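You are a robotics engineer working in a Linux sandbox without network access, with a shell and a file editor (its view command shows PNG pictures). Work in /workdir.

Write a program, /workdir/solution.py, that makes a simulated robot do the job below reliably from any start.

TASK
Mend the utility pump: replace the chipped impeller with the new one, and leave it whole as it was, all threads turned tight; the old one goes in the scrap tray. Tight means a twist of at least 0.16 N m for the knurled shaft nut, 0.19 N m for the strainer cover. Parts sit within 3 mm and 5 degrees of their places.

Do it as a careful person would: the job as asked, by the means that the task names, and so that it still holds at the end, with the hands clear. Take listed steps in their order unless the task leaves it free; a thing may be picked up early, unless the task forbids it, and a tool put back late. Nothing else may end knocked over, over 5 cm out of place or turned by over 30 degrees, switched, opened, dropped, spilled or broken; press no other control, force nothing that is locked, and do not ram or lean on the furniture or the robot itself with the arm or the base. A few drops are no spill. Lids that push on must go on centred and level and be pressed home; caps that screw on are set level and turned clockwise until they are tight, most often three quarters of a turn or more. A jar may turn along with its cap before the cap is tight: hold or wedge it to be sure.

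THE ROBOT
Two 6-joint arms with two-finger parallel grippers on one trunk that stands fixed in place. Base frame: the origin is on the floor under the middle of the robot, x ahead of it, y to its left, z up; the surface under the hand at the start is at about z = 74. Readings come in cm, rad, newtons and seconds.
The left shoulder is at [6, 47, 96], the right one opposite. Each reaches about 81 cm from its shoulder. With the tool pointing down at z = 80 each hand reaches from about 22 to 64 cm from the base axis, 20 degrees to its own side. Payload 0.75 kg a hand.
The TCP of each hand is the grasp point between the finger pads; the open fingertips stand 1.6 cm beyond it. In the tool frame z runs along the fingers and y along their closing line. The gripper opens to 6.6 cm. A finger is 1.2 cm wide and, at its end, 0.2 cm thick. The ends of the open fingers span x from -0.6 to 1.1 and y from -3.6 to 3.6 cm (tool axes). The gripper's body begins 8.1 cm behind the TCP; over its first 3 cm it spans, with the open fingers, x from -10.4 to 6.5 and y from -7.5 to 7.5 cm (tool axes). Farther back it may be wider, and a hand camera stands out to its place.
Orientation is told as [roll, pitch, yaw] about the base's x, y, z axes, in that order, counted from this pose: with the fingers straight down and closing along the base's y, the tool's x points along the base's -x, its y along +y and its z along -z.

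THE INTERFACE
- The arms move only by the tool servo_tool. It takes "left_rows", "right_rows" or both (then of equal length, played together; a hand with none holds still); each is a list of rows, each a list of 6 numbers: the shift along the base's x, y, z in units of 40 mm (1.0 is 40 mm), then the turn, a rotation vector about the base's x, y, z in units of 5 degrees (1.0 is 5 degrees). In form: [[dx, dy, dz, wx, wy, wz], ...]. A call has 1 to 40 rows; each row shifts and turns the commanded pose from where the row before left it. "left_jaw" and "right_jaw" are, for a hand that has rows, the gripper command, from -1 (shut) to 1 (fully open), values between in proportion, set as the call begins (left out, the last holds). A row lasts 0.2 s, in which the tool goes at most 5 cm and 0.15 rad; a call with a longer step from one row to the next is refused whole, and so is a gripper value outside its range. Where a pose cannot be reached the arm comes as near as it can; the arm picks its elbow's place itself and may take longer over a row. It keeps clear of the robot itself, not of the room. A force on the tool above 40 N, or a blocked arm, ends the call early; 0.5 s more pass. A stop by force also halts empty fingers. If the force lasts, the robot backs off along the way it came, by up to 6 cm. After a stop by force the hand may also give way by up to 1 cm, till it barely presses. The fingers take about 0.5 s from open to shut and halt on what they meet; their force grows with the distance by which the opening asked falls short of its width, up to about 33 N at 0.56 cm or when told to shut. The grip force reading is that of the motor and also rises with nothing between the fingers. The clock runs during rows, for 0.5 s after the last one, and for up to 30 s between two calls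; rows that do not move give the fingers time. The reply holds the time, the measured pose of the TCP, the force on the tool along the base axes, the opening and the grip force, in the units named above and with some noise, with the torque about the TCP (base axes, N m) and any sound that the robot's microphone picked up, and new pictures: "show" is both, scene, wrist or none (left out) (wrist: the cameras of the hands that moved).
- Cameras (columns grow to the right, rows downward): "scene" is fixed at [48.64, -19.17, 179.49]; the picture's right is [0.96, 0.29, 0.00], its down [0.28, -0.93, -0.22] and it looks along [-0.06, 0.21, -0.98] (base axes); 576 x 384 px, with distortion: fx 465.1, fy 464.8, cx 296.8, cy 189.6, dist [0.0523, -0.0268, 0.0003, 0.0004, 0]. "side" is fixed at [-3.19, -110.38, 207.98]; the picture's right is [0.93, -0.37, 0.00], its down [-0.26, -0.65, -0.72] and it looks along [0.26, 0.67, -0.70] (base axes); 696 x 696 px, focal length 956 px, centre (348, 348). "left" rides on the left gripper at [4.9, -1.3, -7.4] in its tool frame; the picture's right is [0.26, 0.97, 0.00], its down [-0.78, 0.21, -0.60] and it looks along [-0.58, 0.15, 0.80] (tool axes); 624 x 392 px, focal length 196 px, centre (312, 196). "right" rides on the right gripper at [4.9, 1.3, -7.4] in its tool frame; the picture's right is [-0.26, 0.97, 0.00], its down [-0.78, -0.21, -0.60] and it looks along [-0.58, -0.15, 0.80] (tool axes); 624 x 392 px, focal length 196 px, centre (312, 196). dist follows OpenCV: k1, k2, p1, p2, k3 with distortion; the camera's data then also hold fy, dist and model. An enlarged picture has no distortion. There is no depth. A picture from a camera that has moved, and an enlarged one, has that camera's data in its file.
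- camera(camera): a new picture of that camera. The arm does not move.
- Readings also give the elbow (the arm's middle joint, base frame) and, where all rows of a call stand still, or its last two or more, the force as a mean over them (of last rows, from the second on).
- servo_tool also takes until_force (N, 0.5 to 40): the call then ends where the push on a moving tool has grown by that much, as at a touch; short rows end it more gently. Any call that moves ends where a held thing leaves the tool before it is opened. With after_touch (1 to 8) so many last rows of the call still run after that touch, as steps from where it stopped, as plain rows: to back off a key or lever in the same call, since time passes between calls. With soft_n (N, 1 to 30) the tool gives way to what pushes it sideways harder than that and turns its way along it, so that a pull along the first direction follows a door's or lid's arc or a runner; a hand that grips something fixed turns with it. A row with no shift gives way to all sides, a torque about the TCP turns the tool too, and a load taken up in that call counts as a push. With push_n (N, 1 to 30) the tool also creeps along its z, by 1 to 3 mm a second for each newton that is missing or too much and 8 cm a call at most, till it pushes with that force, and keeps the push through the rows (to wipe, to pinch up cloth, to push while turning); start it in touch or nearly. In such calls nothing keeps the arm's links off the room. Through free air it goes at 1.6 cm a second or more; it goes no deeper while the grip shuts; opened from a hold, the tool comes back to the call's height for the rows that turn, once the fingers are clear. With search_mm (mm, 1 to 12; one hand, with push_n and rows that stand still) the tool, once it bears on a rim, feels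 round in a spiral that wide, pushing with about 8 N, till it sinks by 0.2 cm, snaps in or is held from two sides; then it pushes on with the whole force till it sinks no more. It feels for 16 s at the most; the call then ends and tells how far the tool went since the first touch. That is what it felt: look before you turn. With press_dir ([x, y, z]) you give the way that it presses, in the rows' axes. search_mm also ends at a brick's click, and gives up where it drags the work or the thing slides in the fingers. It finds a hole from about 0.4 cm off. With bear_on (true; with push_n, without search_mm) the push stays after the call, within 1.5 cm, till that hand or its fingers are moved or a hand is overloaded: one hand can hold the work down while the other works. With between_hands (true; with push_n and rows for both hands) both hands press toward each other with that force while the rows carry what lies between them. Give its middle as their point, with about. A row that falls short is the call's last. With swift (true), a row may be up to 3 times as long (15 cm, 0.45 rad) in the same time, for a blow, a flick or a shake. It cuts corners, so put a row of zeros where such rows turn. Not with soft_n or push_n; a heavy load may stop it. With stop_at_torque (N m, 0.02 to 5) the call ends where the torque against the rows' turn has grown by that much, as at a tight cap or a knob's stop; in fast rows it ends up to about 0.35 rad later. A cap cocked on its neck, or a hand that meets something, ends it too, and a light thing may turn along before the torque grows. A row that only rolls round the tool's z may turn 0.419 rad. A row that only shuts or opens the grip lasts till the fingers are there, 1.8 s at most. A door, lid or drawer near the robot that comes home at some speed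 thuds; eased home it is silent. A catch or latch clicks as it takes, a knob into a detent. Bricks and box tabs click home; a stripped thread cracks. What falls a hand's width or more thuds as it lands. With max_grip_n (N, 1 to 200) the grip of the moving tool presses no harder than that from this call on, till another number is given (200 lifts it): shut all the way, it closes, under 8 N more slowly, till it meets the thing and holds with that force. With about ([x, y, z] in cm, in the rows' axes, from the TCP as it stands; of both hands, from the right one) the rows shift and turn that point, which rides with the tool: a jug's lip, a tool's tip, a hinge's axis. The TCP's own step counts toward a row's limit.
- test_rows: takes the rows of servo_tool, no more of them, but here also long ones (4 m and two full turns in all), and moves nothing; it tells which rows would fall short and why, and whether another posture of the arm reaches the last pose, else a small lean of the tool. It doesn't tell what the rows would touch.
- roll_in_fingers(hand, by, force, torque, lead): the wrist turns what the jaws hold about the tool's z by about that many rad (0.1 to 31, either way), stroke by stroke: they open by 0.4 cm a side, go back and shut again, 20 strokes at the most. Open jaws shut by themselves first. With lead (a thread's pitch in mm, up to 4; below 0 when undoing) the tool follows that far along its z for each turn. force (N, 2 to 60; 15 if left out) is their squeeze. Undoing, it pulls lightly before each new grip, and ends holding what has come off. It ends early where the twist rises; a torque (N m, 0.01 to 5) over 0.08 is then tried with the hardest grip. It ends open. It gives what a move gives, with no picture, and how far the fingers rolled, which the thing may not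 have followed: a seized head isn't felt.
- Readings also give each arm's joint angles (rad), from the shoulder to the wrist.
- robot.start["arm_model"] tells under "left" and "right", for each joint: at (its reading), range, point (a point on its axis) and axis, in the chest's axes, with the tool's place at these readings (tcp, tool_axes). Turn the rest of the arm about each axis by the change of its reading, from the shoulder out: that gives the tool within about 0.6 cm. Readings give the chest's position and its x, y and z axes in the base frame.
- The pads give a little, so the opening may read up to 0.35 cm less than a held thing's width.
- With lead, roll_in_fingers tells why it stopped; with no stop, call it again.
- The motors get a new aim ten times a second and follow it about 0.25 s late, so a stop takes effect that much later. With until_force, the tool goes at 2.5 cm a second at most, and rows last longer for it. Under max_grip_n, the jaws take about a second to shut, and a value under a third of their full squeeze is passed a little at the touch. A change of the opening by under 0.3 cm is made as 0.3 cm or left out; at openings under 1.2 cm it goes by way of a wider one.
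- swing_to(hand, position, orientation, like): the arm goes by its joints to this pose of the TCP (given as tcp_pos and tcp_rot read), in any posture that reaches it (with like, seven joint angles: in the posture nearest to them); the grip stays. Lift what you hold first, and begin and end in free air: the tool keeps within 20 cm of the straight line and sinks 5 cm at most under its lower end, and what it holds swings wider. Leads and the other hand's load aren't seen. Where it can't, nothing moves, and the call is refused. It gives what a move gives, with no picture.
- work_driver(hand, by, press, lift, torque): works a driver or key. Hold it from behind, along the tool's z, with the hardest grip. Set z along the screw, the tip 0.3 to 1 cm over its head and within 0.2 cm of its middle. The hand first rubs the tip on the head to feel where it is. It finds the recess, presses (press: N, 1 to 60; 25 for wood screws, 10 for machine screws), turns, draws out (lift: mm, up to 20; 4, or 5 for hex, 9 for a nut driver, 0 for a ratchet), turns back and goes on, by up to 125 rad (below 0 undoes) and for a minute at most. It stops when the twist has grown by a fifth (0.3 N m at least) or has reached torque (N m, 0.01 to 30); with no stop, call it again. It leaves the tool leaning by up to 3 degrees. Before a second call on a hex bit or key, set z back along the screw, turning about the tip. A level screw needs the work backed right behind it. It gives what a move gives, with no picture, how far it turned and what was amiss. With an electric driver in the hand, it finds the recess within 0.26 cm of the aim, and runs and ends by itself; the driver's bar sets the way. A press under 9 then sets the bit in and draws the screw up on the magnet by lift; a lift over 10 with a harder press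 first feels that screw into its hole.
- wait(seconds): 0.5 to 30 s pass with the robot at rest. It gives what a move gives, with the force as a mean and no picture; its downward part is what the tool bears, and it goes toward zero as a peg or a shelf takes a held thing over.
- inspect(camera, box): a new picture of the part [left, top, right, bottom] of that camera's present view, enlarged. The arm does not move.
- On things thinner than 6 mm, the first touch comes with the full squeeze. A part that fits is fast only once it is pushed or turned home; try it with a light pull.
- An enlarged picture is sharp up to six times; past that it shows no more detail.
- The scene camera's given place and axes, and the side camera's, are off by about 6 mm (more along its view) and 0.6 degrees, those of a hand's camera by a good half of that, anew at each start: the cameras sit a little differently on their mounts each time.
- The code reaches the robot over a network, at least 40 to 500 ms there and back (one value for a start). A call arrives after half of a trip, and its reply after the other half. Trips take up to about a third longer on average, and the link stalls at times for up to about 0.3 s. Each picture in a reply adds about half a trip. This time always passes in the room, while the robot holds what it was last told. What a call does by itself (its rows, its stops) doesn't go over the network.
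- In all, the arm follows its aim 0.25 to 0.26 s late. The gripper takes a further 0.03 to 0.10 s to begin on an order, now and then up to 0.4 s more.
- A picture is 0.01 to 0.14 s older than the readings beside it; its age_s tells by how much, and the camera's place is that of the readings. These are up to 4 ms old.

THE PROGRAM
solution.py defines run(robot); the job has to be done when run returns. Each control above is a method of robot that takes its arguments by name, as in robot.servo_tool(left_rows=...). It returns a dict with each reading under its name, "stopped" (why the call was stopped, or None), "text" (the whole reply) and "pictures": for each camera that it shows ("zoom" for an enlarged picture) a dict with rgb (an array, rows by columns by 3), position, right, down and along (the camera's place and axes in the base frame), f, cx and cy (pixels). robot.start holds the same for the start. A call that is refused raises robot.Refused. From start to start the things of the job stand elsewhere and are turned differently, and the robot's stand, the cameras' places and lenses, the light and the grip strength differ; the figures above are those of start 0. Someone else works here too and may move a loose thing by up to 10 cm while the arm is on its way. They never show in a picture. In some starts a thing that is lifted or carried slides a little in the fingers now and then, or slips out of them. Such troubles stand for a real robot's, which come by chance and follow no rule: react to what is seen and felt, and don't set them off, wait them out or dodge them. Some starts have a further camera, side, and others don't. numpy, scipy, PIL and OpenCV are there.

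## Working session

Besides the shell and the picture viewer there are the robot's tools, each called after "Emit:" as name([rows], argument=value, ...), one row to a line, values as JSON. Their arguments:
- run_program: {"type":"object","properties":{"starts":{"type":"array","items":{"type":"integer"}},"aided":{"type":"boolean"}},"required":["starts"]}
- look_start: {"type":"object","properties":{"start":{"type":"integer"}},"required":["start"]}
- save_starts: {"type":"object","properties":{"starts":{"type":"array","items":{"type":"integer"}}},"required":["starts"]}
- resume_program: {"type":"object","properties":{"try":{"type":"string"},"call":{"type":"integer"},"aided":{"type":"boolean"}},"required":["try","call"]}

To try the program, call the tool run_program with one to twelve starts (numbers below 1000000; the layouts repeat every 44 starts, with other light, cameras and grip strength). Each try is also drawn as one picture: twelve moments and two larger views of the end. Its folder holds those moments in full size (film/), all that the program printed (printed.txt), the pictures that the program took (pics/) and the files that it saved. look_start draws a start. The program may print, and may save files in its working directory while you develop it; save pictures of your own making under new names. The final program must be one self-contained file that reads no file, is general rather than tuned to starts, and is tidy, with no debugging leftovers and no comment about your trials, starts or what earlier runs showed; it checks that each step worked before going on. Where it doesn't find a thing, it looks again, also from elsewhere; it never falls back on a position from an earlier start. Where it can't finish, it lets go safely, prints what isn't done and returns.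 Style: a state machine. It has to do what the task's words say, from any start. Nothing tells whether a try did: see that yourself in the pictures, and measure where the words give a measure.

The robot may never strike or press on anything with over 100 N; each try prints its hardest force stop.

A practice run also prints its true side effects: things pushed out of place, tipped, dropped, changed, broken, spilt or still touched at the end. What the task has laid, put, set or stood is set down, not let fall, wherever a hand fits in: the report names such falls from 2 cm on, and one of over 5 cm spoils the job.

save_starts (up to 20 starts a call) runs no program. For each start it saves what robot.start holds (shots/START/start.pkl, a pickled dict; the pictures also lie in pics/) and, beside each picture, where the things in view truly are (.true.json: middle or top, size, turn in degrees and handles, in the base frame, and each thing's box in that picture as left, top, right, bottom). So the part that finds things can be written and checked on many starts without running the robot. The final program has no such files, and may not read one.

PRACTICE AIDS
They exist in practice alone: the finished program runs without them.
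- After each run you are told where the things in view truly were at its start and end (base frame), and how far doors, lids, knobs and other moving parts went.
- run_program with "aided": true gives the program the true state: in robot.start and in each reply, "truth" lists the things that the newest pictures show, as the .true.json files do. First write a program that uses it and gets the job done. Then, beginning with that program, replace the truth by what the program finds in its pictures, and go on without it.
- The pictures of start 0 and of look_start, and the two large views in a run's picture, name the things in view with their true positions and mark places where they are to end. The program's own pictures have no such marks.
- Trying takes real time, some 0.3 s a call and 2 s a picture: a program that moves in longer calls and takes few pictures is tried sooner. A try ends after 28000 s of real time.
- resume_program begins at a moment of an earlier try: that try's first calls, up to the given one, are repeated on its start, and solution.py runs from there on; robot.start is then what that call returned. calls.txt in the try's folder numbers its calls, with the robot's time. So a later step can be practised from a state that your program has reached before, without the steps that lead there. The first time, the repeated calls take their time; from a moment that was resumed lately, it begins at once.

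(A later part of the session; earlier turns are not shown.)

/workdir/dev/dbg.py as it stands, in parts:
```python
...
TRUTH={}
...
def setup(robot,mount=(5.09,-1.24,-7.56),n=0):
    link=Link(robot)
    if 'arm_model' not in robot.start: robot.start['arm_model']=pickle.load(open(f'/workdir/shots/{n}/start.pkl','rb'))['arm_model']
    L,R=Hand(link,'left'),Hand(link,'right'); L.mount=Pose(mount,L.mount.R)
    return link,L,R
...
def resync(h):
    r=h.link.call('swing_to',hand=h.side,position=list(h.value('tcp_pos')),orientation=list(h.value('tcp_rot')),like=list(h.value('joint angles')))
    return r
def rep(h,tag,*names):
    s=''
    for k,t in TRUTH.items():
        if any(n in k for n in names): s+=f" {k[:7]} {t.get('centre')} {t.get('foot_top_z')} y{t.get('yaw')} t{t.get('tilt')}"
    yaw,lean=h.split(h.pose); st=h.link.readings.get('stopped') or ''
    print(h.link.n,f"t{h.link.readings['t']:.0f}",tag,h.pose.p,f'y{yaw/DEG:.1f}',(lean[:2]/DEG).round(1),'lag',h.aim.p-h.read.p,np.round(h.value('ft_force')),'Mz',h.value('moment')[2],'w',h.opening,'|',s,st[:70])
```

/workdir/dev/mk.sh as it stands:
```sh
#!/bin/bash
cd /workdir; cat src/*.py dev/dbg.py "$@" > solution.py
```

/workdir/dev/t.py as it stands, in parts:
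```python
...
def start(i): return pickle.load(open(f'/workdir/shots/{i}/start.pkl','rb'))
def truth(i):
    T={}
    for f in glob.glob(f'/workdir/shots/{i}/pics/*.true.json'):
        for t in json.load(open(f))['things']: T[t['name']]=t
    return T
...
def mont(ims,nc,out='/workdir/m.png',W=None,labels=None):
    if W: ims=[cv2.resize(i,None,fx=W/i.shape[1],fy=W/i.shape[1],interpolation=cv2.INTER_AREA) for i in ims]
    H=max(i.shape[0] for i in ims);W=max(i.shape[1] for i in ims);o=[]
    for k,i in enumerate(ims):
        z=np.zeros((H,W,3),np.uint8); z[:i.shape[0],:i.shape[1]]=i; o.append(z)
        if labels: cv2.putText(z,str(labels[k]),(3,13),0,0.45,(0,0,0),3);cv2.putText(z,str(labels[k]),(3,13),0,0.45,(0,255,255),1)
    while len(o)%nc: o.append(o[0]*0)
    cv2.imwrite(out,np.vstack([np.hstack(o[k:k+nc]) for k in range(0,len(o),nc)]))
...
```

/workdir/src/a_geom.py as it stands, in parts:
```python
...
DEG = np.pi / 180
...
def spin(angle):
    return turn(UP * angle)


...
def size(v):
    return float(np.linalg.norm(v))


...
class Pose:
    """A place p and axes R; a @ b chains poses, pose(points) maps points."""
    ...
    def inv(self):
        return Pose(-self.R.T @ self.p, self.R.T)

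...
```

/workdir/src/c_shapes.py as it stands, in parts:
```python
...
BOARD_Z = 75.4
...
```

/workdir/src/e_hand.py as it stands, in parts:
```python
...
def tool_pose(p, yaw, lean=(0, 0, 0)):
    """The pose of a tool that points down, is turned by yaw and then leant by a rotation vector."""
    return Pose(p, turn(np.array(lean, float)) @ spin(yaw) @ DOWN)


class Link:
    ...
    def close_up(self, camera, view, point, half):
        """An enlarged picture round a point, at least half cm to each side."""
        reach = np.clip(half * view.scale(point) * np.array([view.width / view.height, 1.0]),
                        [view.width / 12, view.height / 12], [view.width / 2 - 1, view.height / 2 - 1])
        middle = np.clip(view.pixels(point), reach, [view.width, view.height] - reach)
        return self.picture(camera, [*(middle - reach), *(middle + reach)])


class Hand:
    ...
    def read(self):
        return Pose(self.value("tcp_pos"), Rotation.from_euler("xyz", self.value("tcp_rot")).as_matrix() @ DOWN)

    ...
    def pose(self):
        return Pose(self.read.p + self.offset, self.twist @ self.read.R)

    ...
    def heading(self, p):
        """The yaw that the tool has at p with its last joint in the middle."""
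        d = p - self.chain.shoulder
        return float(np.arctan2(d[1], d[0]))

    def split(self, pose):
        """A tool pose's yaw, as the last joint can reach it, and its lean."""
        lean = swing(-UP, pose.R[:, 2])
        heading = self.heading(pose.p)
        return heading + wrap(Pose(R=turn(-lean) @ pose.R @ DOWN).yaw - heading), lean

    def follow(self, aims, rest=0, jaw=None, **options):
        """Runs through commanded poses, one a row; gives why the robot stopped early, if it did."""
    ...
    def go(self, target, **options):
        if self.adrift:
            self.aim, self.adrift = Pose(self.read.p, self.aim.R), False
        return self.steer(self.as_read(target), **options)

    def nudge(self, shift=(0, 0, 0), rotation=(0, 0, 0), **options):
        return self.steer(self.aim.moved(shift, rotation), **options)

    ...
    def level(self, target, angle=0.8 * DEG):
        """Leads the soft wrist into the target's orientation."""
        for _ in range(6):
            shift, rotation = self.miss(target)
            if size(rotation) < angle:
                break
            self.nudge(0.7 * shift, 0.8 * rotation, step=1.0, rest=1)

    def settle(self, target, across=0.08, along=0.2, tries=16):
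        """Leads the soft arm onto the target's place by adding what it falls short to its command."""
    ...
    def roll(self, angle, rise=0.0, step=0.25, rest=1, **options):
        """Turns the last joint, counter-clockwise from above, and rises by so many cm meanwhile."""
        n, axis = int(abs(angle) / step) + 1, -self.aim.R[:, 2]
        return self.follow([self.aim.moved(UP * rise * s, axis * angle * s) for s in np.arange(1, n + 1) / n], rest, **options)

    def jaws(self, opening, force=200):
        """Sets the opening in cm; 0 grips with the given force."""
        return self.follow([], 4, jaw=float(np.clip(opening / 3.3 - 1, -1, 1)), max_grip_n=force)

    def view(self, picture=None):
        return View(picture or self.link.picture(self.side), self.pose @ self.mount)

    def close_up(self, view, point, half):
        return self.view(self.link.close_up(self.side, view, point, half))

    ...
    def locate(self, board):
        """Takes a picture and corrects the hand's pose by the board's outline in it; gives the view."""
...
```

```bash
cd /workdir
cat > dev/e16.py <<'EOF'
@dev
def run(robot):
    link,h,R=setup(robot)
    board=Pose([36.5,10,BOARD_Z]); ax=np.array([38.5,9.95,0]); at=lambda z,yaw,d=(0,0): tool_pose([ax[0]+d[0],ax[1]+d[1],z],yaw)
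    h.jaws(4); h.nudge([0,0,6]); a=h.read; resync(h); h.aim=a; h.go(tool_pose(a.p,0),jaw=1); v=h.locate(board); h.close_up(v,np.r_[ax[:2],90],3); rep(h,'sync','nut')
    p=np.array([34.6,26.1,0]); h.go(tool_pose(p+[0,0,96],0)); h.go(tool_pose(p+[0,0,90],0)); h.level(tool_pose(p+[0,0,89],0)); v=h.locate(board); h.close_up(v,p+[0,0,79],5)
    h.go(tool_pose(p+[0,0,84],0)); h.settle(tool_pose(p+[0,0,81.6],0),0.1,0.12); rep(h,'set','cover'); h.jaws(0); rep(h,'grip','cover'); v=h.view(); h.close_up(v,p+[0,0,79],5)
    y0=h.heading(ax)+2.75
    h.nudge([0,0,19]); h.go(at(99,0)); v=h.locate(board); h.close_up(v,h.pose([0,0,3]),6); h.go(at(98,y0)); h.level(at(97.5,y0)); h.locate(board)
    for d in ((0.5,0),(0,0.35),(-0.2,0),(0,0)):
        h.settle(at(96,y0,d)); rep(h,f'hover {d}','cover')
        h.follow([],6,push_n=3); rep(h,'down','cover'); h.follow([],5,push_n=3); rep(h,'down','cover')
        if d!=(0,0): h.nudge([0,0,4])
    for k in range(3):
        st=h.roll(-5.48,step=0.14,push_n=3,stop_at_torque=0.1); rep(h,'turn','cover')
        if st: break
        z=h.pose.p[2]; h.jaws(6.6); rep(h,'open','cover'); h.nudge([0,0,2]); h.roll(5.48,step=0.4); h.settle(at(z,y0),0.1,0.2); h.jaws(0); rep(h,'grip','cover')
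    for i in range(14):
        st=h.roll(-2.5*DEG,rest=2); rep(h,'turn','cover','util'); print([l for l in link.readings['text'].split('\n') if 'sound' in l or 'hear' in l or 'crack' in l])
        if st: break
EOF
dev/mk.sh dev/e16.py; grep -n . runs/023_start0/calls.txt | tail -10
```

```text
517:517 826.4 s servo_tool
518:518 827.6 s servo_tool
519:519 828.8 s servo_tool
520:520 830.0 s servo_tool
521:521 831.2 s servo_tool
522:522 832.4 s servo_tool
523:523 833.6 s servo_tool
524:524 834.8 s servo_tool
525:525 836.0 s servo_tool
526:526 837.1 s servo_tool
```

Emit:
resume_program(try="023_start0", call=518, aided=true)

```text
start 0: the program ran to its end; ended at 935 s after 79 calls; force stops 0; side effects: pump cover is still touched; picture: runs/024_start0/film.png
truly, at the start (base frame, cm): new impeller middle [31.0, -2.5, 76.9], turned -90.0 degrees; strainer cover middle [38.5, 10.0, 90.3], turned -90.0 degrees; scrap tray inside top [63.9, -21.5, 74.4], turned -91.0 degrees; utility pump middle [40.0, 10.0, 83.0], turned -90.0 degrees; pump repair board middle [36.5, 10.0, 75.5], turned -90.0 degrees; leaflet middle [65.4, 8.5, 87.3], turned -80.0 degrees
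truly, at the end (base frame, cm): new impeller middle [38.6, 9.9, 88.9], turned -93.0 degrees; knurled shaft nut middle [38.6, 9.9, 90.1], turned 23.0 degrees; strainer cover middle [38.4, 9.5, 91.1], turned 72.0 degrees; chipped impeller middle [42.7, 22.1, 76.1], turned -89.0 degrees; scrap tray inside top [63.9, -21.5, 74.4], turned -91.0 degrees; utility pump middle [40.1, 9.9, 83.0], turned -90.0 degrees; pump repair board middle [36.5, 10.0, 75.5], turned -90.0 degrees; leaflet middle [65.4, 8.5, 87.3], turned -80.0 degrees; scrap tray middle [63.9, -21.5, 75.3], turned -91.0 degrees
y-90.0 t0 
[]
68 t922 turn [38.38  9.47 94.13] y-94.4 [-1.9  0.1] lag [0.08 0.02 0.02] [ 4. -4.  5.] Mz 0.2 w 4.07 |  straine [38.5, 9.5, 91.0] [87.7, 94.4] y100.0 t3 utility [40.0, 9.9, 83.0] [75.4, 90.5] y-90.0 t0 
[]
69 t923 turn [38.36  9.47 94.14] y-97.5 [-2.   0.1] lag [0.1  0.02 0.01] [-1.  2.  0.] Mz 0.15 w 4.07 |  straine [38.5, 9.5, 91.0] [87.7, 94.4] y97.0 t3 utility [40.0, 9.9, 83.0] [75.4, 90.5] y-90.0 t0 
[]
70 t924 turn [38.32  9.46 94.12] y-100.2 [-2.   0.3] lag [0.14 0.03 0.03] [-4.  4. -1.] Mz 0.14 w 4.07 |  straine [38.4, 9.5, 91.0] [87.7, 94.4] y95.0 t3 utility [40.0, 9.9, 83.0] [75.4, 90.5] y-90.0 t0 
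[]
71 t926 turn [38.34  9.46 94.12] y-102.5 [-1.9  0.3] lag [0.12 0.03 0.03] [ 0. -1.  1.] Mz 0.1 w 4.07 |  straine [38.5, 9.5, 91.0] [87.7, 94.4] y92.0 t3 utility [40.1, 9.9, 83.0] [75.4, 90.5] y-90.0 t0 
[]
72 t927 turn [38.32  9.45 94.12] y-104.9 [-2.   0.4] lag [0.14 0.04 0.03] [ 2. -3.  1.] Mz 0.14 w 4.07 |  straine [38.5, 9.5, 91.0] [87.7, 94.4] y90.0 t3 utility [40.1, 9.9, 83.0] [75.4, 90.5] y-90.0 t0 
[]
73 t928 turn [38.28  9.45 94.12] y-107.4 [-2.   0.5] lag [0.18 0.04 0.03] [-4.  4. -1.] Mz 0.09 w 4.07 |  straine [38.4, 9.5, 91.0] [87.7, 94.4] y87.0 t3 utility [40.1, 9.9, 83.0] [75.4, 90.5] y-90.0 t0 
[]
74 t929 turn [38.29  9.48 94.13] y-110.1 [-1.9  0.5] lag [0.17 0.01 0.02] [-5.  5. -2.] Mz 0.11 w 4.07 |  straine [38.4, 9.5, 91.0] [87.7, 94.4] y85.0 t3 utility [40.1, 9.9, 83.0] [75.4, 90.5] y-90.0 t0 
[]
75 t930 turn [38.26  9.48 94.13] y-112.8 [-1.9  0.6] lag [0.2  0.01 0.02] [-4.  4. -2.] Mz 0.11 w 4.07 |  straine [38.4, 9.5, 91.1] [87.7, 94.4] y82.0 t3 utility [40.1, 9.9, 83.0] [75.4, 90.5] y-90.0 t0 
[]
76 t932 turn [38.25  9.49 94.13] y-114.6 [-1.9  0.6] lag [0.21 0.   0.02] [-2.  0.  3.] Mz 0.2 w 4.07 |  straine [38.4, 9.5, 91.1] [87.7, 94.4] y80.0 t3 utility [40.1, 9.9, 83.0] [75.4, 90.5] y-90.0 t0 
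[]
77 t933 turn [38.21  9.49 94.14] y-117.4 [-2.   0.7] lag [0.25 0.   0.01] [-7.  7. -2.] Mz 0.09 w 4.07 |  straine [38.4, 9.5, 91.1] [87.7, 94.4] y77.0 t3 utility [40.1, 9.9, 83.0] [75.4, 90.5] y-90.0 t0 
[]
78 t934 turn [38.23  9.51 94.14] y-119.9 [-1.9  0.7] lag [ 0.23 -0.02  0.01] [-6.  5.  1.] Mz 0.16 w 4.07 |  straine [38.4, 9.5, 91.1] [87.7, 94.4] y75.0 t3 utility [40.1, 9.9, 83.0] [75.4, 90.5] y-90.0 t0 
[]
79 t935 turn [38.19  9.52 94.18] y-122.3 [-1.9  0.9] lag [ 0.27 -0.03 -0.03] [-8.  7. -1.] Mz 0.11 w 4.07 |  straine [38.4, 9.5, 91.1] [87.7, 94.4] y72.0 t3 utility [40.1, 9.9, 83.0] [75.4, 90.5] y-90.0 t0 
[]
```

```bash
cd /workdir; cut -c1-290 runs/024_start0/printed.txt | grep -v '^\[\]' | head -32
```

```text
6 t836 sync [38.08  9.81 94.61] y1.5 [1.4 4.5] lag [ 0.32 -0.05  1.17] [ 2. -1.  0.] Mz -0.13 w 6.59 |  knurled [38.5, 9.9, 90.1] [89.5, 90.7] y23.0 t0 
14 t846 set [34.59 26.18 81.7 ] y0.1 [0.  0.4] lag [ 0.09 -0.01  0.22] [0. 0. 3.] Mz -0.07 w 6.59 |  straine [34.6, 26.2, 78.5] [75.4, 81.5] y-166.0 t0 
15 t848 grip [34.6  26.22 81.68] y0.3 [0.1 0.4] lag [ 0.08 -0.05  0.24] [-2.  0.  4.] Mz 0.03 w 4.07 |  straine [34.6, 26.4, 78.5] [75.4, 81.6] y-166.0 t0 
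34 t869 hover (0.5, 0) [38.96  9.99 96.16] y108.3 [-1.1 -0.4] lag [ 0.35 -0.16  0.93] [-8. 10. -3.] Mz 0.04 w 4.07 |  straine [39.1, 9.7, 93.0] [89.8, 96.2] y-58.0 t1 
35 t871 down [39.21  9.73 95.13] y108.4 [-1.6 -0.7] lag [0.1  0.1  1.96] [ 1. -1.  2.] Mz 0.02 w 4.07 |  straine [39.3, 9.4, 92.0] [88.8, 95.2] y-58.0 t2 
36 t873 down [39.31  9.6  94.45] y108.3 [-1.8 -0.9] lag [-0.    0.23  2.64] [-0. -2.  7.] Mz 0.03 w 4.07 |  straine [39.4, 9.3, 91.3] [88.2, 94.4] y-58.0 t1 
42 t880 hover (0, 0.35) [38.54 10.36 96.05] y108.4 [-0.5  0.2] lag [-0.49 -0.17  4.36] [ 6. -5. -2.] Mz -0.12 w 4.07 |  straine [38.6, 10.2, 92.9] [89.7, 96.1] y-58.0 t1 
43 t881 down [38.57 10.25 95.23] y108.5 [-1.  -0.2] lag [-0.52 -0.06  5.18] [ 6. -6.  1.] Mz -0.06 w 4.07 |  straine [38.7, 10.1, 92.1] [88.9, 95.3] y-57.0 t1 
44 t883 down [38.63 10.19 94.64] y108.5 [-1.4 -0.6] lag [-0.58  0.    5.77] [ 3. -2.  2.] Mz -0.07 w 4.07 |  straine [38.7, 10.0, 91.5] [88.4, 94.6] y-57.0 t0 
54 t894 hover (-0.2, 0) [38.27  9.94 96.05] y108.4 [-0.9 -0.1] lag [-0.32 -0.16  6.3 ] [-6.  8. -4.] Mz 0.0 w 4.07 |  straine [38.3, 9.7, 92.9] [89.7, 96.1] y-58.0 t1 
55 t896 down [38.49  9.65 95.39] y108.4 [-1.6 -0.8] lag [-0.54  0.13  6.96] [ 2. -0.  2.] Mz -0.05 w 4.07 |  straine [38.6, 9.4, 92.3] [89.2, 95.4] y-58.0 t0 
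56 t898 down [38.54  9.59 94.42] y108.3 [-1.7 -0.8] lag [-0.59  0.19  7.93] [ 1. -1.  8.] Mz 0.01 w 4.07 |  straine [38.7, 9.3, 91.3] [88.2, 94.4] y-57.0 t0 
62 t904 hover (0, 0) [38.51 10.03 96.02] y108.3 [-0.4  0.3] lag [-0.38  0.07  9.45] [-2.  2. -4.] Mz 0.03 w 4.07 |  straine [38.6, 9.9, 92.9] [89.6, 96.1] y-58.0 t2 
63 t906 down [38.79  9.74 95.65] y108.3 [-1.4 -0.6] lag [-0.66  0.36  9.82] [ 1. -3.  2.] Mz 0.04 w 4.07 |  straine [38.9, 9.5, 92.5] [89.4, 95.6] y-58.0 t0 
64 t908 down [38.84  9.69 94.69] y108.2 [-1.5 -0.8] lag [-0.71  0.41 10.78] [ 1. -2.  2.] Mz 0.02 w 4.07 |  straine [39.0, 9.5, 91.5] [88.4, 94.6] y-58.0 t0 
65 t918 turn [38.46  9.49 94.15] y-88.0 [-1.8 -0.2] lag [0. 0. 0.] [ 1. -1.  2.] Mz -0.13 w 4.07 |  straine [38.6, 9.5, 91.0] [87.7, 94.4] y107.0 t3 stopped in row 26 (left hand): the torque grew by the amount asked; th
66 t920 turn [38.43  9.48 94.15] y-89.7 [-1.9 -0. ] lag [0.03 0.01 0.  ] [ 1. -2.  2.] Mz 0.16 w 4.07 |  straine [38.5, 9.5, 91.0] [87.7, 94.4] y105.0 t3 utility [40.0, 9.9, 83.0] [75.4, 90.5] y-90.0 t0 
67 t921 turn [38.41  9.48 94.15] y-92.4 [-1.9  0. ] lag [0.05 0.01 0.  ] [ 2. -2.  2.] Mz 0.15 w 4.07 |  straine [38.5, 9.5, 91.0] [87.7, 94.4] y102.0 t3 utility [40.0, 9.9, 83.0] [75.4, 90.5] y-90.0 t0 
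68 t922 turn [38.38  9.47 94.13] y-94.4 [-1.9  0.1] lag [0.08 0.02 0.02] [ 4. -4.  5.] Mz 0.2 w 4.07 |  straine [38.5, 9.5, 91.0] [87.7, 94.4] y100.0 t3 utility [40.0, 9.9, 83.0] [75.4, 90.5] y-90.0 t0 
69 t923 turn [38.36  9.47 94.14] y-97.5 [-2.   0.1] lag [0.1  0.02 0.01] [-1.  2.  0.] Mz 0.15 w 4.07 |  straine [38.5, 9.5, 91.0] [87.7, 94.4] y97.0 t3 utility [40.0, 9.9, 83.0] [75.4, 90.5] y-90.0 t0 
70 t924 turn [38.32  9.46 94.12] y-100.2 [-2.   0.3] lag [0.14 0.03 0.03] [-4.  4. -1.] Mz 0.14 w 4.07 |  straine [38.4, 9.5, 91.0] [87.7, 94.4] y95.0 t3 utility [40.0, 9.9, 83.0] [75.4, 90.5] y-90.0 t0 
71 t926 turn [38.34  9.46 94.12] y-102.5 [-1.9  0.3] lag [0.12 0.03 0.03] [ 0. -1.  1.] Mz 0.1 w 4.07 |  straine [38.5, 9.5, 91.0] [87.7, 94.4] y92.0 t3 utility [40.1, 9.9, 83.0] [75.4, 90.5] y-90.0 t0 
72 t927 turn [38.32  9.45 94.12] y-104.9 [-2.   0.4] lag [0.14 0.04 0.03] [ 2. -3.  1.] Mz 0.14 w 4.07 |  straine [38.5, 9.5, 91.0] [87.7, 94.4] y90.0 t3 utility [40.1, 9.9, 83.0] [75.4, 90.5] y-90.0 t0 
73 t928 turn [38.28  9.45 94.12] y-107.4 [-2.   0.5] lag [0.18 0.04 0.03] [-4.  4. -1.] Mz 0.09 w 4.07 |  straine [38.4, 9.5, 91.0] [87.7, 94.4] y87.0 t3 utility [40.1, 9.9, 83.0] [75.4, 90.5] y-90.0 t0 
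74 t929 turn [38.29  9.48 94.13] y-110.1 [-1.9  0.5] lag [0.17 0.01 0.02] [-5.  5. -2.] Mz 0.11 w 4.07 |  straine [38.4, 9.5, 91.0] [87.7, 94.4] y85.0 t3 utility [40.1, 9.9, 83.0] [75.4, 90.5] y-90.0 t0 
75 t930 turn [38.26  9.48 94.13] y-112.8 [-1.9  0.6] lag [0.2  0.01 0.02] [-4.  4. -2.] Mz 0.11 w 4.07 |  straine [38.4, 9.5, 91.1] [87.7, 94.4] y82.0 t3 utility [40.1, 9.9, 83.0] [75.4, 90.5] y-90.0 t0 
76 t932 turn [38.25  9.49 94.13] y-114.6 [-1.9  0.6] lag [0.21 0.   0.02] [-2.  0.  3.] Mz 0.2 w 4.07 |  straine [38.4, 9.5, 91.1] [87.7, 94.4] y80.0 t3 utility [40.1, 9.9, 83.0] [75.4, 90.5] y-90.0 t0 
77 t933 turn [38.21  9.49 94.14] y-117.4 [-2.   0.7] lag [0.25 0.   0.01] [-7.  7. -2.] Mz 0.09 w 4.07 |  straine [38.4, 9.5, 91.1] [87.7, 94.4] y77.0 t3 utility [40.1, 9.9, 83.0] [75.4, 90.5] y-90.0 t0 
78 t934 turn [38.23  9.51 94.14] y-119.9 [-1.9  0.7] lag [ 0.23 -0.02  0.01] [-6.  5.  1.] Mz 0.16 w 4.07 |  straine [38.4, 9.5, 91.1] [87.7, 94.4] y75.0 t3 utility [40.1, 9.9, 83.0] [75.4, 90.5] y-90.0 t0 
79 t935 turn [38.19  9.52 94.18] y-122.3 [-1.9  0.9] lag [ 0.27 -0.03 -0.03] [-8.  7. -1.] Mz 0.11 w 4.07 |  straine [38.4, 9.5, 91.1] [87.7, 94.4] y72.0 t3 utility [40.1, 9.9, 83.0] [75.4, 90.5] y-90.0 t0 
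```

```bash
cd /workdir
cat > dev/e17.py <<'EOF'
@dev
def run(robot):
    link,h,R=setup(robot)
    board=Pose([36.5,10,BOARD_Z]); ax=np.array([38.55,9.9,0])
    h.nudge([0,0,5]); a=h.read; resync(h); h.aim=a; h.go(tool_pose(a.p,0)); h.locate(board); y0=h.heading(ax)+2.75
    T=tool_pose([*ax[:2],98],y0); h.go(T); h.level(T); h.locate(board); rep(h,'up','cover')
    def lower(d,zend):
        h.level(tool_pose([*ax[:2],97.5],y0)); h.locate(board)
        off=np.array(TRUTH['strainer cover']['centre'])-h.pose.p; idle=0
        for i in range(25):
            e=ax[:2]+d-(h.pose.p+off)[:2]; z=h.pose.p[2]
            dz=-0.35 if size(e)<0.12 or z>95.6 else 0
            h.nudge([*(0.8*e),dz],step=0.3,rest=1)
            idle=idle-dz if z-h.pose.p[2]<0.05 else 0
            if z<95 and idle>0.8: break
        rep(h,f'lowered {d} {i}','cover')
    for d in ((0.35,0),(0,-0.22),(0,0)):
        lower(np.array(d),0)
        if TRUTH['strainer cover']['foot_top_z'][0]>87.95 or TRUTH['strainer cover']['tilt']>1:
            h.follow([],3,push_n=5,search_mm=5); rep(h,'search','cover'); print([l for l in link.readings['text'].split('\n') if 'touch' in l or 'sank' in l])
        try:
            h.follow([],10,push_n=3,press_dir=[0,0,1]); rep(h,'pull','cover')
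        except Exception as e: print(e)
        if d!=(0,0): h.nudge([0,0,99-h.pose.p[2]]); h.go(T)
    if h.pose.p[2]>94.5: lower(np.zeros(2),0)
    for k in range(3):
        st=h.roll(-5.48,step=0.14,push_n=3,stop_at_torque=0.1); rep(h,'turn','cover')
        if st: break
        z=h.pose.p[2]; p=h.pose.p
        try:
            h.follow([],10,push_n=3,press_dir=[0,0,1]); rep(h,'pull','cover','util')
        except Exception as e: print(e)
        h.jaws(6.6); rep(h,'open','cover'); h.nudge([0,0,1]); h.roll(5.48,step=0.4); h.settle(tool_pose([*ax[:2],z],y0),0.1,0.2); h.jaws(0); rep(h,'grip','cover')
    for i in range(12):
        st=h.roll(-2.5*DEG,rest=2); rep(h,'turn','cover','util'); print([l for l in link.readings['text'].split('\n') if 'sound' in l or 'hear' in l or 'crack' in l] or '',end='')
        if st: break
EOF
dev/mk.sh dev/e17.py; tail -1 runs/024_start0/calls.txt
```

```text
597 935.1 s servo_tool
```

Emit:
resume_program(try="024_start0", call=597, aided=true)

```text
start 0: the program ran to its end; ended at 1137 s after 137 calls; force stops 0; side effects: pump cover is still touched; picture: runs/025_start0/film.png
truly, at the start (base frame, cm): new impeller middle [31.0, -2.5, 76.9], turned -90.0 degrees; strainer cover middle [38.5, 10.0, 90.3], turned -90.0 degrees; scrap tray inside top [63.9, -21.5, 74.4], turned -91.0 degrees; utility pump middle [40.0, 10.0, 83.0], turned -90.0 degrees; pump repair board middle [36.5, 10.0, 75.5], turned -90.0 degrees; leaflet middle [65.4, 8.5, 87.3], turned -80.0 degrees
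truly, at the end (base frame, cm): new impeller middle [38.7, 9.8, 88.9], turned -93.0 degrees; knurled shaft nut middle [38.7, 9.8, 90.1], turned 23.0 degrees; strainer cover middle [38.7, 9.8, 90.3], turned 123.0 degrees; chipped impeller middle [42.7, 22.1, 76.1], turned -89.0 degrees; scrap tray inside top [63.9, -21.5, 74.4], turned -91.0 degrees; utility pump middle [40.2, 9.8, 83.0], turned -90.0 degrees; pump repair board middle [36.6, 9.9, 75.5], turned -90.0 degrees; leaflet middle [65.4, 8.5, 87.3], turned -80.0 degrees; scrap tray middle [63.9, -21.5, 75.3], turned -91.0 degrees
th
126 t1124 turn [38.62 10.1  93.28] y-102.7 [-0.8 -0.6] lag [0.   0.01 0.  ] [ 2. -3.  0.] Mz 0.35 w 4.18 |  straine [38.7, 9.8, 90.3] [87.2, 93.4] y140.0 t0 utility [40.2, 9.8, 83.0] [75.4, 90.5] y-90.0 t0 
127 t1125 turn [38.62 10.11 93.28] y-104.8 [-0.8 -0.5] lag [0. 0. 0.] [-0. -2. -0.] Mz 0.35 w 4.18 |  straine [38.7, 9.8, 90.3] [87.2, 93.4] y138.0 t0 utility [40.2, 9.8, 83.0] [75.4, 90.5] y-90.0 t0 
128 t1127 turn [38.62 10.11 93.28] y-107.3 [-0.8 -0.5] lag [0. 0. 0.] [-6.  5. -0.] Mz 0.37 w 4.18 |  straine [38.7, 9.8, 90.3] [87.2, 93.4] y135.0 t0 utility [40.2, 9.8, 83.0] [75.4, 90.5] y-90.0 t0 
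129 t1128 turn [38.64 10.11 93.27] y-109.9 [-0.9 -0.4] lag [-0.02  0.    0.01] [ 6. -9.  5.] Mz 0.4 w 4.18 |  straine [38.7, 9.8, 90.3] [87.2, 93.4] y132.0 t0 utility [40.2, 9.8, 83.0] [75.4, 90.5] y-90.0 t0 
130 t1129 turn [38.63 10.11 93.27] y-112.2 [-0.9 -0.4] lag [-0.01  0.    0.01] [-6.  6.  0.] Mz 0.42 w 4.18 |  straine [38.7, 9.8, 90.3] [87.2, 93.4] y130.0 t0 utility [40.2, 9.8, 83.0] [75.4, 90.5] y-90.0 t0 
131 t1130 turn [38.64 10.11 93.27] y-114.6 [-0.9 -0.3] lag [-0.02  0.    0.01] [-1. -0. -1.] Mz 0.47 w 4.18 |  straine [38.7, 9.8, 90.3] [87.2, 93.4] y128.0 t0 utility [40.2, 9.8, 83.0] [75.4, 90.5] y-90.0 t0 
132 t1131 turn [38.64 10.11 93.27] y-117.0 [-0.9 -0.3] lag [-0.02  0.    0.01] [-6.  6.  1.] Mz 0.46 w 4.18 |  straine [38.7, 9.8, 90.3] [87.2, 93.4] y125.0 t0 utility [40.2, 9.8, 83.0] [75.4, 90.5] y-90.0 t0 
133 t1132 turn [38.64 10.12 93.26] y-119.0 [-0.9 -0.1] lag [-0.02 -0.01  0.02] [-8.  8. -0.] Mz 0.65 w 4.18 |  straine [38.7, 9.8, 90.3] [87.2, 93.4] y124.0 t0 utility [40.2, 9.8, 83.0] [75.4, 90.5] y-90.0 t0 
134 t1134 turn [38.71 10.22 93.27] y-122.1 [-0.9 -0. ] lag [-0.09 -0.11  0.01] [-5.  4. -0.] Mz 0.42 w 4.14 |  straine [38.7, 9.8, 90.3] [87.2, 93.4] y124.0 t0 utility [40.2, 9.8, 83.0] [75.4, 90.5] y-90.0 t0 
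135 t1135 turn [38.78 10.28 93.27] y-124.4 [-1.   0.1] lag [-0.16 -0.17  0.01] [-1.  0.  0.] Mz 0.5 w 4.11 |  straine [38.7, 9.8, 90.3] [87.2, 93.4] y124.0 t0 utility [40.2, 9.8, 83.0] [75.4, 90.5] y-90.0 t0 
136 t1136 turn [38.84 10.35 93.27] y-126.7 [-1.   0.1] lag [-0.22 -0.24  0.01] [-4.  6.  1.] Mz 0.54 w 4.07 |  straine [38.7, 9.8, 90.3] [87.2, 93.4] y123.0 t0 utility [40.2, 9.8, 83.0] [75.4, 90.5] y-90.0 t0 
137 t1137 turn [38.85 10.35 93.27] y-128.6 [-1.1  0.1] lag [-0.23 -0.24  0.01] [-3.  4.  0.] Mz 0.65 w 4.07 |  straine [38.7, 9.8, 90.3] [87.2, 93.4] y123.0 t0 utility [40.2, 9.8, 83.0] [75.4, 90.5] y-90.0 t0
```

```bash
cd /workdir; cut -c1-290 runs/025_start0/printed.txt | head -24
```

```text
7 t948 up [38.6  10.18 97.28] y109.2 [-0.2  0.4] lag [0.03 0.1  1.9 ] [  9. -11.  -0.] Mz -0.12 w 4.07 |  straine [38.8, 9.9, 94.2] [90.6, 97.7] y-56.0 t5 
33 t975 lowered [0.35 0.  ] 24 [38.61 10.26 94.08] y108.8 [-1.3 -0. ] lag [1.42 0.49 0.21] [-16.  13.   5.] Mz 0.11 w 4.07 |  straine [38.7, 9.9, 90.9] [87.8, 94.0] y-55.0 t0 
34 t978 pull [39.47 10.72 94.99] y109.7 [-0.8  0.3] lag [ 0.56  0.03 -0.7 ] [-5.  5. -4.] Mz 0.1 w 4.07 |  straine [39.6, 10.4, 91.8] [88.7, 94.9] y-55.0 t1 
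55 t1002 lowered [ 0.   -0.22] 16 [38.55 10.04 94.12] y109.3 [-0.3 -0.6] lag [-0.58 -0.26 -2.45] [-0.  2. 14.] Mz -0.09 w 4.07 |  straine [38.7, 9.8, 91.0] [87.7, 94.2] y-55.0 t2 
56 t1018 search [38.57 10.18 93.99] y109.7 [-0.5  0.1] lag [-0.6  -0.4  -2.32] [-7. 10.  7.] Mz -0.13 w 4.07 |  straine [38.6, 9.9, 90.9] [87.8, 94.0] y-55.0 t0 
['the left tool went since the first touch: [0.02, 0.15, -0.14]']
57 t1021 pull [38.6  10.28 94.83] y109.7 [0.8 0.6] lag [-0.63 -0.5  -3.16] [-5.  4. -4.] Mz 0.0 w 4.07 |  straine [38.7, 10.0, 91.7] [88.6, 94.8] y-55.0 t0 
88 t1054 lowered [0 0] 24 [38.45 10.25 94.04] y109.0 [-1.9 -1.8] lag [-1.04 -0.22 -2.11] [ 9. -8. 10.] Mz -0.11 w 4.07 |  straine [38.6, 9.9, 90.9] [87.8, 94.0] y-55.0 t0 
89 t1057 pull [37.71 10.59 94.68] y108.5 [ 0.1 -0.4] lag [-0.3  -0.56 -2.75] [-2.  4. -4.] Mz -0.02 w 4.07 |  straine [37.8, 10.3, 91.5] [88.4, 94.6] y-56.0 t0 
113 t1082 lowered [0. 0.] 22 [38.52 10.15 94.02] y108.6 [-0.5 -0.9] lag [-0.09 -0.92 -5.57] [-11.  15.  22.] Mz -0.13 w 4.07 |  straine [38.6, 9.9, 90.9] [87.8, 94.0] y-56.0 t0 
115 t1098 turn [38.54  9.97 93.65] y-204.6 [-0.2 -0.2] lag [-0.11 -0.74 -5.2 ] [-6.  8.  6.] Mz 0.17 w 4.07 |  straine [38.7, 9.7, 90.6] [87.5, 93.7] y-10.0 t0 
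116 t1101 pull [38.49 10.02 93.67] y-204.8 [0.4 0.3] lag [-0.06 -0.79 -5.22] [-7. 12. -7.] Mz 0.04 w 4.07 |  straine [38.7, 9.8, 90.5] [87.5, 93.6] y-10.0 t0 utility [40.2, 9.8, 83.0] [75.4, 90.6] y-90.0 t0 
117 t1103 open [38.61  9.85 93.82] y-204.9 [ 0.1 -0. ] lag [-0.18 -0.62 -5.37] [-3.  3. -3.] Mz 0.07 w 6.55 |  straine [38.7, 9.8, 90.5] [87.5, 93.6] y-10.0 t0 
124 t1114 grip [38.6   9.89 93.59] y108.3 [-0.2 -0.4] lag [-0.1  -0.08 -5.28] [ 1. -0. -0.] Mz -0.11 w 4.18 |  straine [38.7, 9.8, 90.5] [87.5, 93.6] y-10.0 t0 
125 t1123 turn [38.62 10.11 93.28] y-101.3 [-0.7 -0.6] lag [0. 0. 0.] [-0.  1.  1.] Mz -0.27 w 4.18 |  straine [38.7, 9.8, 90.3] [87.2, 93.4] y141.0 t0 stopped in row 29 (left hand): the torque grew by the amount asked; th
126 t1124 turn [38.62 10.1  93.28] y-102.7 [-0.8 -0.6] lag [0.   0.01 0.  ] [ 2. -3.  0.] Mz 0.35 w 4.18 |  straine [38.7, 9.8, 90.3] [87.2, 93.4] y140.0 t0 utility [40.2, 9.8, 83.0] [75.4, 90.5] y-90.0 t0 
127 t1125 turn [38.62 10.11 93.28] y-104.8 [-0.8 -0.5] lag [0. 0. 0.] [-0. -2. -0.] Mz 0.35 w 4.18 |  straine [38.7, 9.8, 90.3] [87.2, 93.4] y138.0 t0 utility [40.2, 9.8, 83.0] [75.4, 90.5] y-90.0 t0 
128 t1127 turn [38.62 10.11 93.28] y-107.3 [-0.8 -0.5] lag [0. 0. 0.] [-6.  5. -0.] Mz 0.37 w 4.18 |  straine [38.7, 9.8, 90.3] [87.2, 93.4] y135.0 t0 utility [40.2, 9.8, 83.0] [75.4, 90.5] y-90.0 t0 
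129 t1128 turn [38.64 10.11 93.27] y-109.9 [-0.9 -0.4] lag [-0.02  0.    0.01] [ 6. -9.  5.] Mz 0.4 w 4.18 |  straine [38.7, 9.8, 90.3] [87.2, 93.4] y132.0 t0 utility [40.2, 9.8, 83.0] [75.4, 90.5] y-90.0 t0 
130 t1129 turn [38.63 10.11 93.27] y-112.2 [-0.9 -0.4] lag [-0.01  0.    0.01] [-6.  6.  0.] Mz 0.42 w 4.18 |  straine [38.7, 9.8, 90.3] [87.2, 93.4] y130.0 t0 utility [40.2, 9.8, 83.0] [75.4, 90.5] y-90.0 t0 
131 t1130 turn [38.64 10.11 93.27] y-114.6 [-0.9 -0.3] lag [-0.02  0.    0.01] [-1. -0. -1.] Mz 0.47 w 4.18 |  straine [38.7, 9.8, 90.3] [87.2, 93.4] y128.0 t0 utility [40.2, 9.8, 83.0] [75.4, 90.5] y-90.0 t0 
132 t1131 turn [38.64 10.11 93.27] y-117.0 [-0.9 -0.3] lag [-0.02  0.    0.01] [-6.  6.  1.] Mz 0.46 w 4.18 |  straine [38.7, 9.8, 90.3] [87.2, 93.4] y125.0 t0 utility [40.2, 9.8, 83.0] [75.4, 90.5] y-90.0 t0 
133 t1132 turn [38.64 10.12 93.26] y-119.0 [-0.9 -0.1] lag [-0.02 -0.01  0.02] [-8.  8. -0.] Mz 0.65 w 4.18 |  straine [38.7, 9.8, 90.3] [87.2, 93.4] y124.0 t0 utility [40.2, 9.8, 83.0] [75.4, 90.5] y-90.0 t0 
134 t1134 turn [38.71 10.22 93.27] y-122.1 [-0.9 -0. ] lag [-0.09 -0.11  0.01] [-5.  4. -0.] Mz 0.42 w 4.14 |  straine [38.7, 9.8, 90.3] [87.2, 93.4] y124.0 t0 utility [40.2, 9.8, 83.0] [75.4, 90.5] y-90.0 t0 
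```

```bash
cd /workdir
cat > dev/a12.py <<'EOF'
exec(open('/workdir/dev/t.py').read())
ims=[]
for i in range(20):
    T=truth(i); s=start(i); b=T['pump repair board']['centre']; t=T.get('scrap tray inside',{}).get('top'); l=T.get('leaflet')
    d=np.hypot(t[0]-6,t[1]+47) if t else 0
    lp=Pose(l['centre'],spin((l['yaw']+90)*DEG)); q=lp.inv()(t) if t else np.zeros(3); qp=lp.inv()([b[0]+2,b[1],0])
    print(i,'pump',b[0]+2,b[1],'dL %.1f'%np.hypot(b[0]+2-6,b[1]-47),'tray',t,'dR %.1f'%d,'leaf',l['centre'][:2],l['yaw'],'tray in leaf',q[:2].round(1),'pump in leaf',qp[:2].round(1),'L',s['left_tcp_pos'],'R',s['right_tcp_pos'],list(s['pictures']))
    ims.append(s['pictures']['scene']['rgb'][:,:,::-1].copy())
mont(ims,4,W=440,labels=list(range(20)))
EOF
python dev/a12.py
```

```text
0 pump 38.5 10.0 dL 49.2 tray [63.9, -21.5, 74.4] dR 63.3 leaf [65.4, 8.5] -80.0 tray in leaf [ -6.7 -29.3] pump in leaf [-26.2   6.1] L [32.7, 13.55, 104.07] R [27.92, -7.18, 108.39] ['scene', 'right', 'left', 'side']
1 pump 43.5 10.0 dL 52.7 tray [67.3, -25.1, 74.4] dR 65.1 leaf [65.6, 4.4] -93.0 tray in leaf [  3.2 -29.4] pump in leaf [-22.4   4.4] L [27.04, 10.53, 108.12] R [33.44, -11.21, 103.99] ['scene', 'right', 'left', 'side']
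2 pump 38.5 10.0 dL 49.2 tray [62.6, -31.4, 74.4] dR 58.7 leaf [60.7, 3.1] -88.0 tray in leaf [  0.7 -34.5] pump in leaf [-21.9   7.7] L [36.7, 19.99, 104.12] R [31.48, -16.13, 109.7] ['scene', 'right', 'left', 'side']
3 pump 38.5 10.0 dL 49.2 tray [53.2, -29.8, 74.4] dR 50.2 leaf [64.6, 11.7] -102.0 tray in leaf [ -2.5 -43. ] pump in leaf [-25.2  -7.1] L [31.29, 16.62, 104.12] R [32.7, -13.26, 104.02] ['scene', 'right', 'left', 'side']
4 pump 43.5 15.0 dL 49.3 tray [64.8, -22.2, 74.4] dR 63.8 leaf [66.9, 8.9] -83.0 tray in leaf [ -5.9 -30.6] pump in leaf [-22.5   8.9] L [35.12, 22.74, 104.13] R [34.14, -8.53, 103.92] ['scene', 'right', 'left', 'side']Traceback (most recent call last):
  File "/workdir/dev/a12.py", line 6, in <module>
    lp=Pose(l['centre'],spin((l['yaw']+90)*DEG)); q=lp.inv()(t) if t else np.zeros(3); qp=lp.inv()([b[0]+2,b[1],0])
            ~^^^^^^^^^^
TypeError: 'NoneType' object is not subscriptable
```

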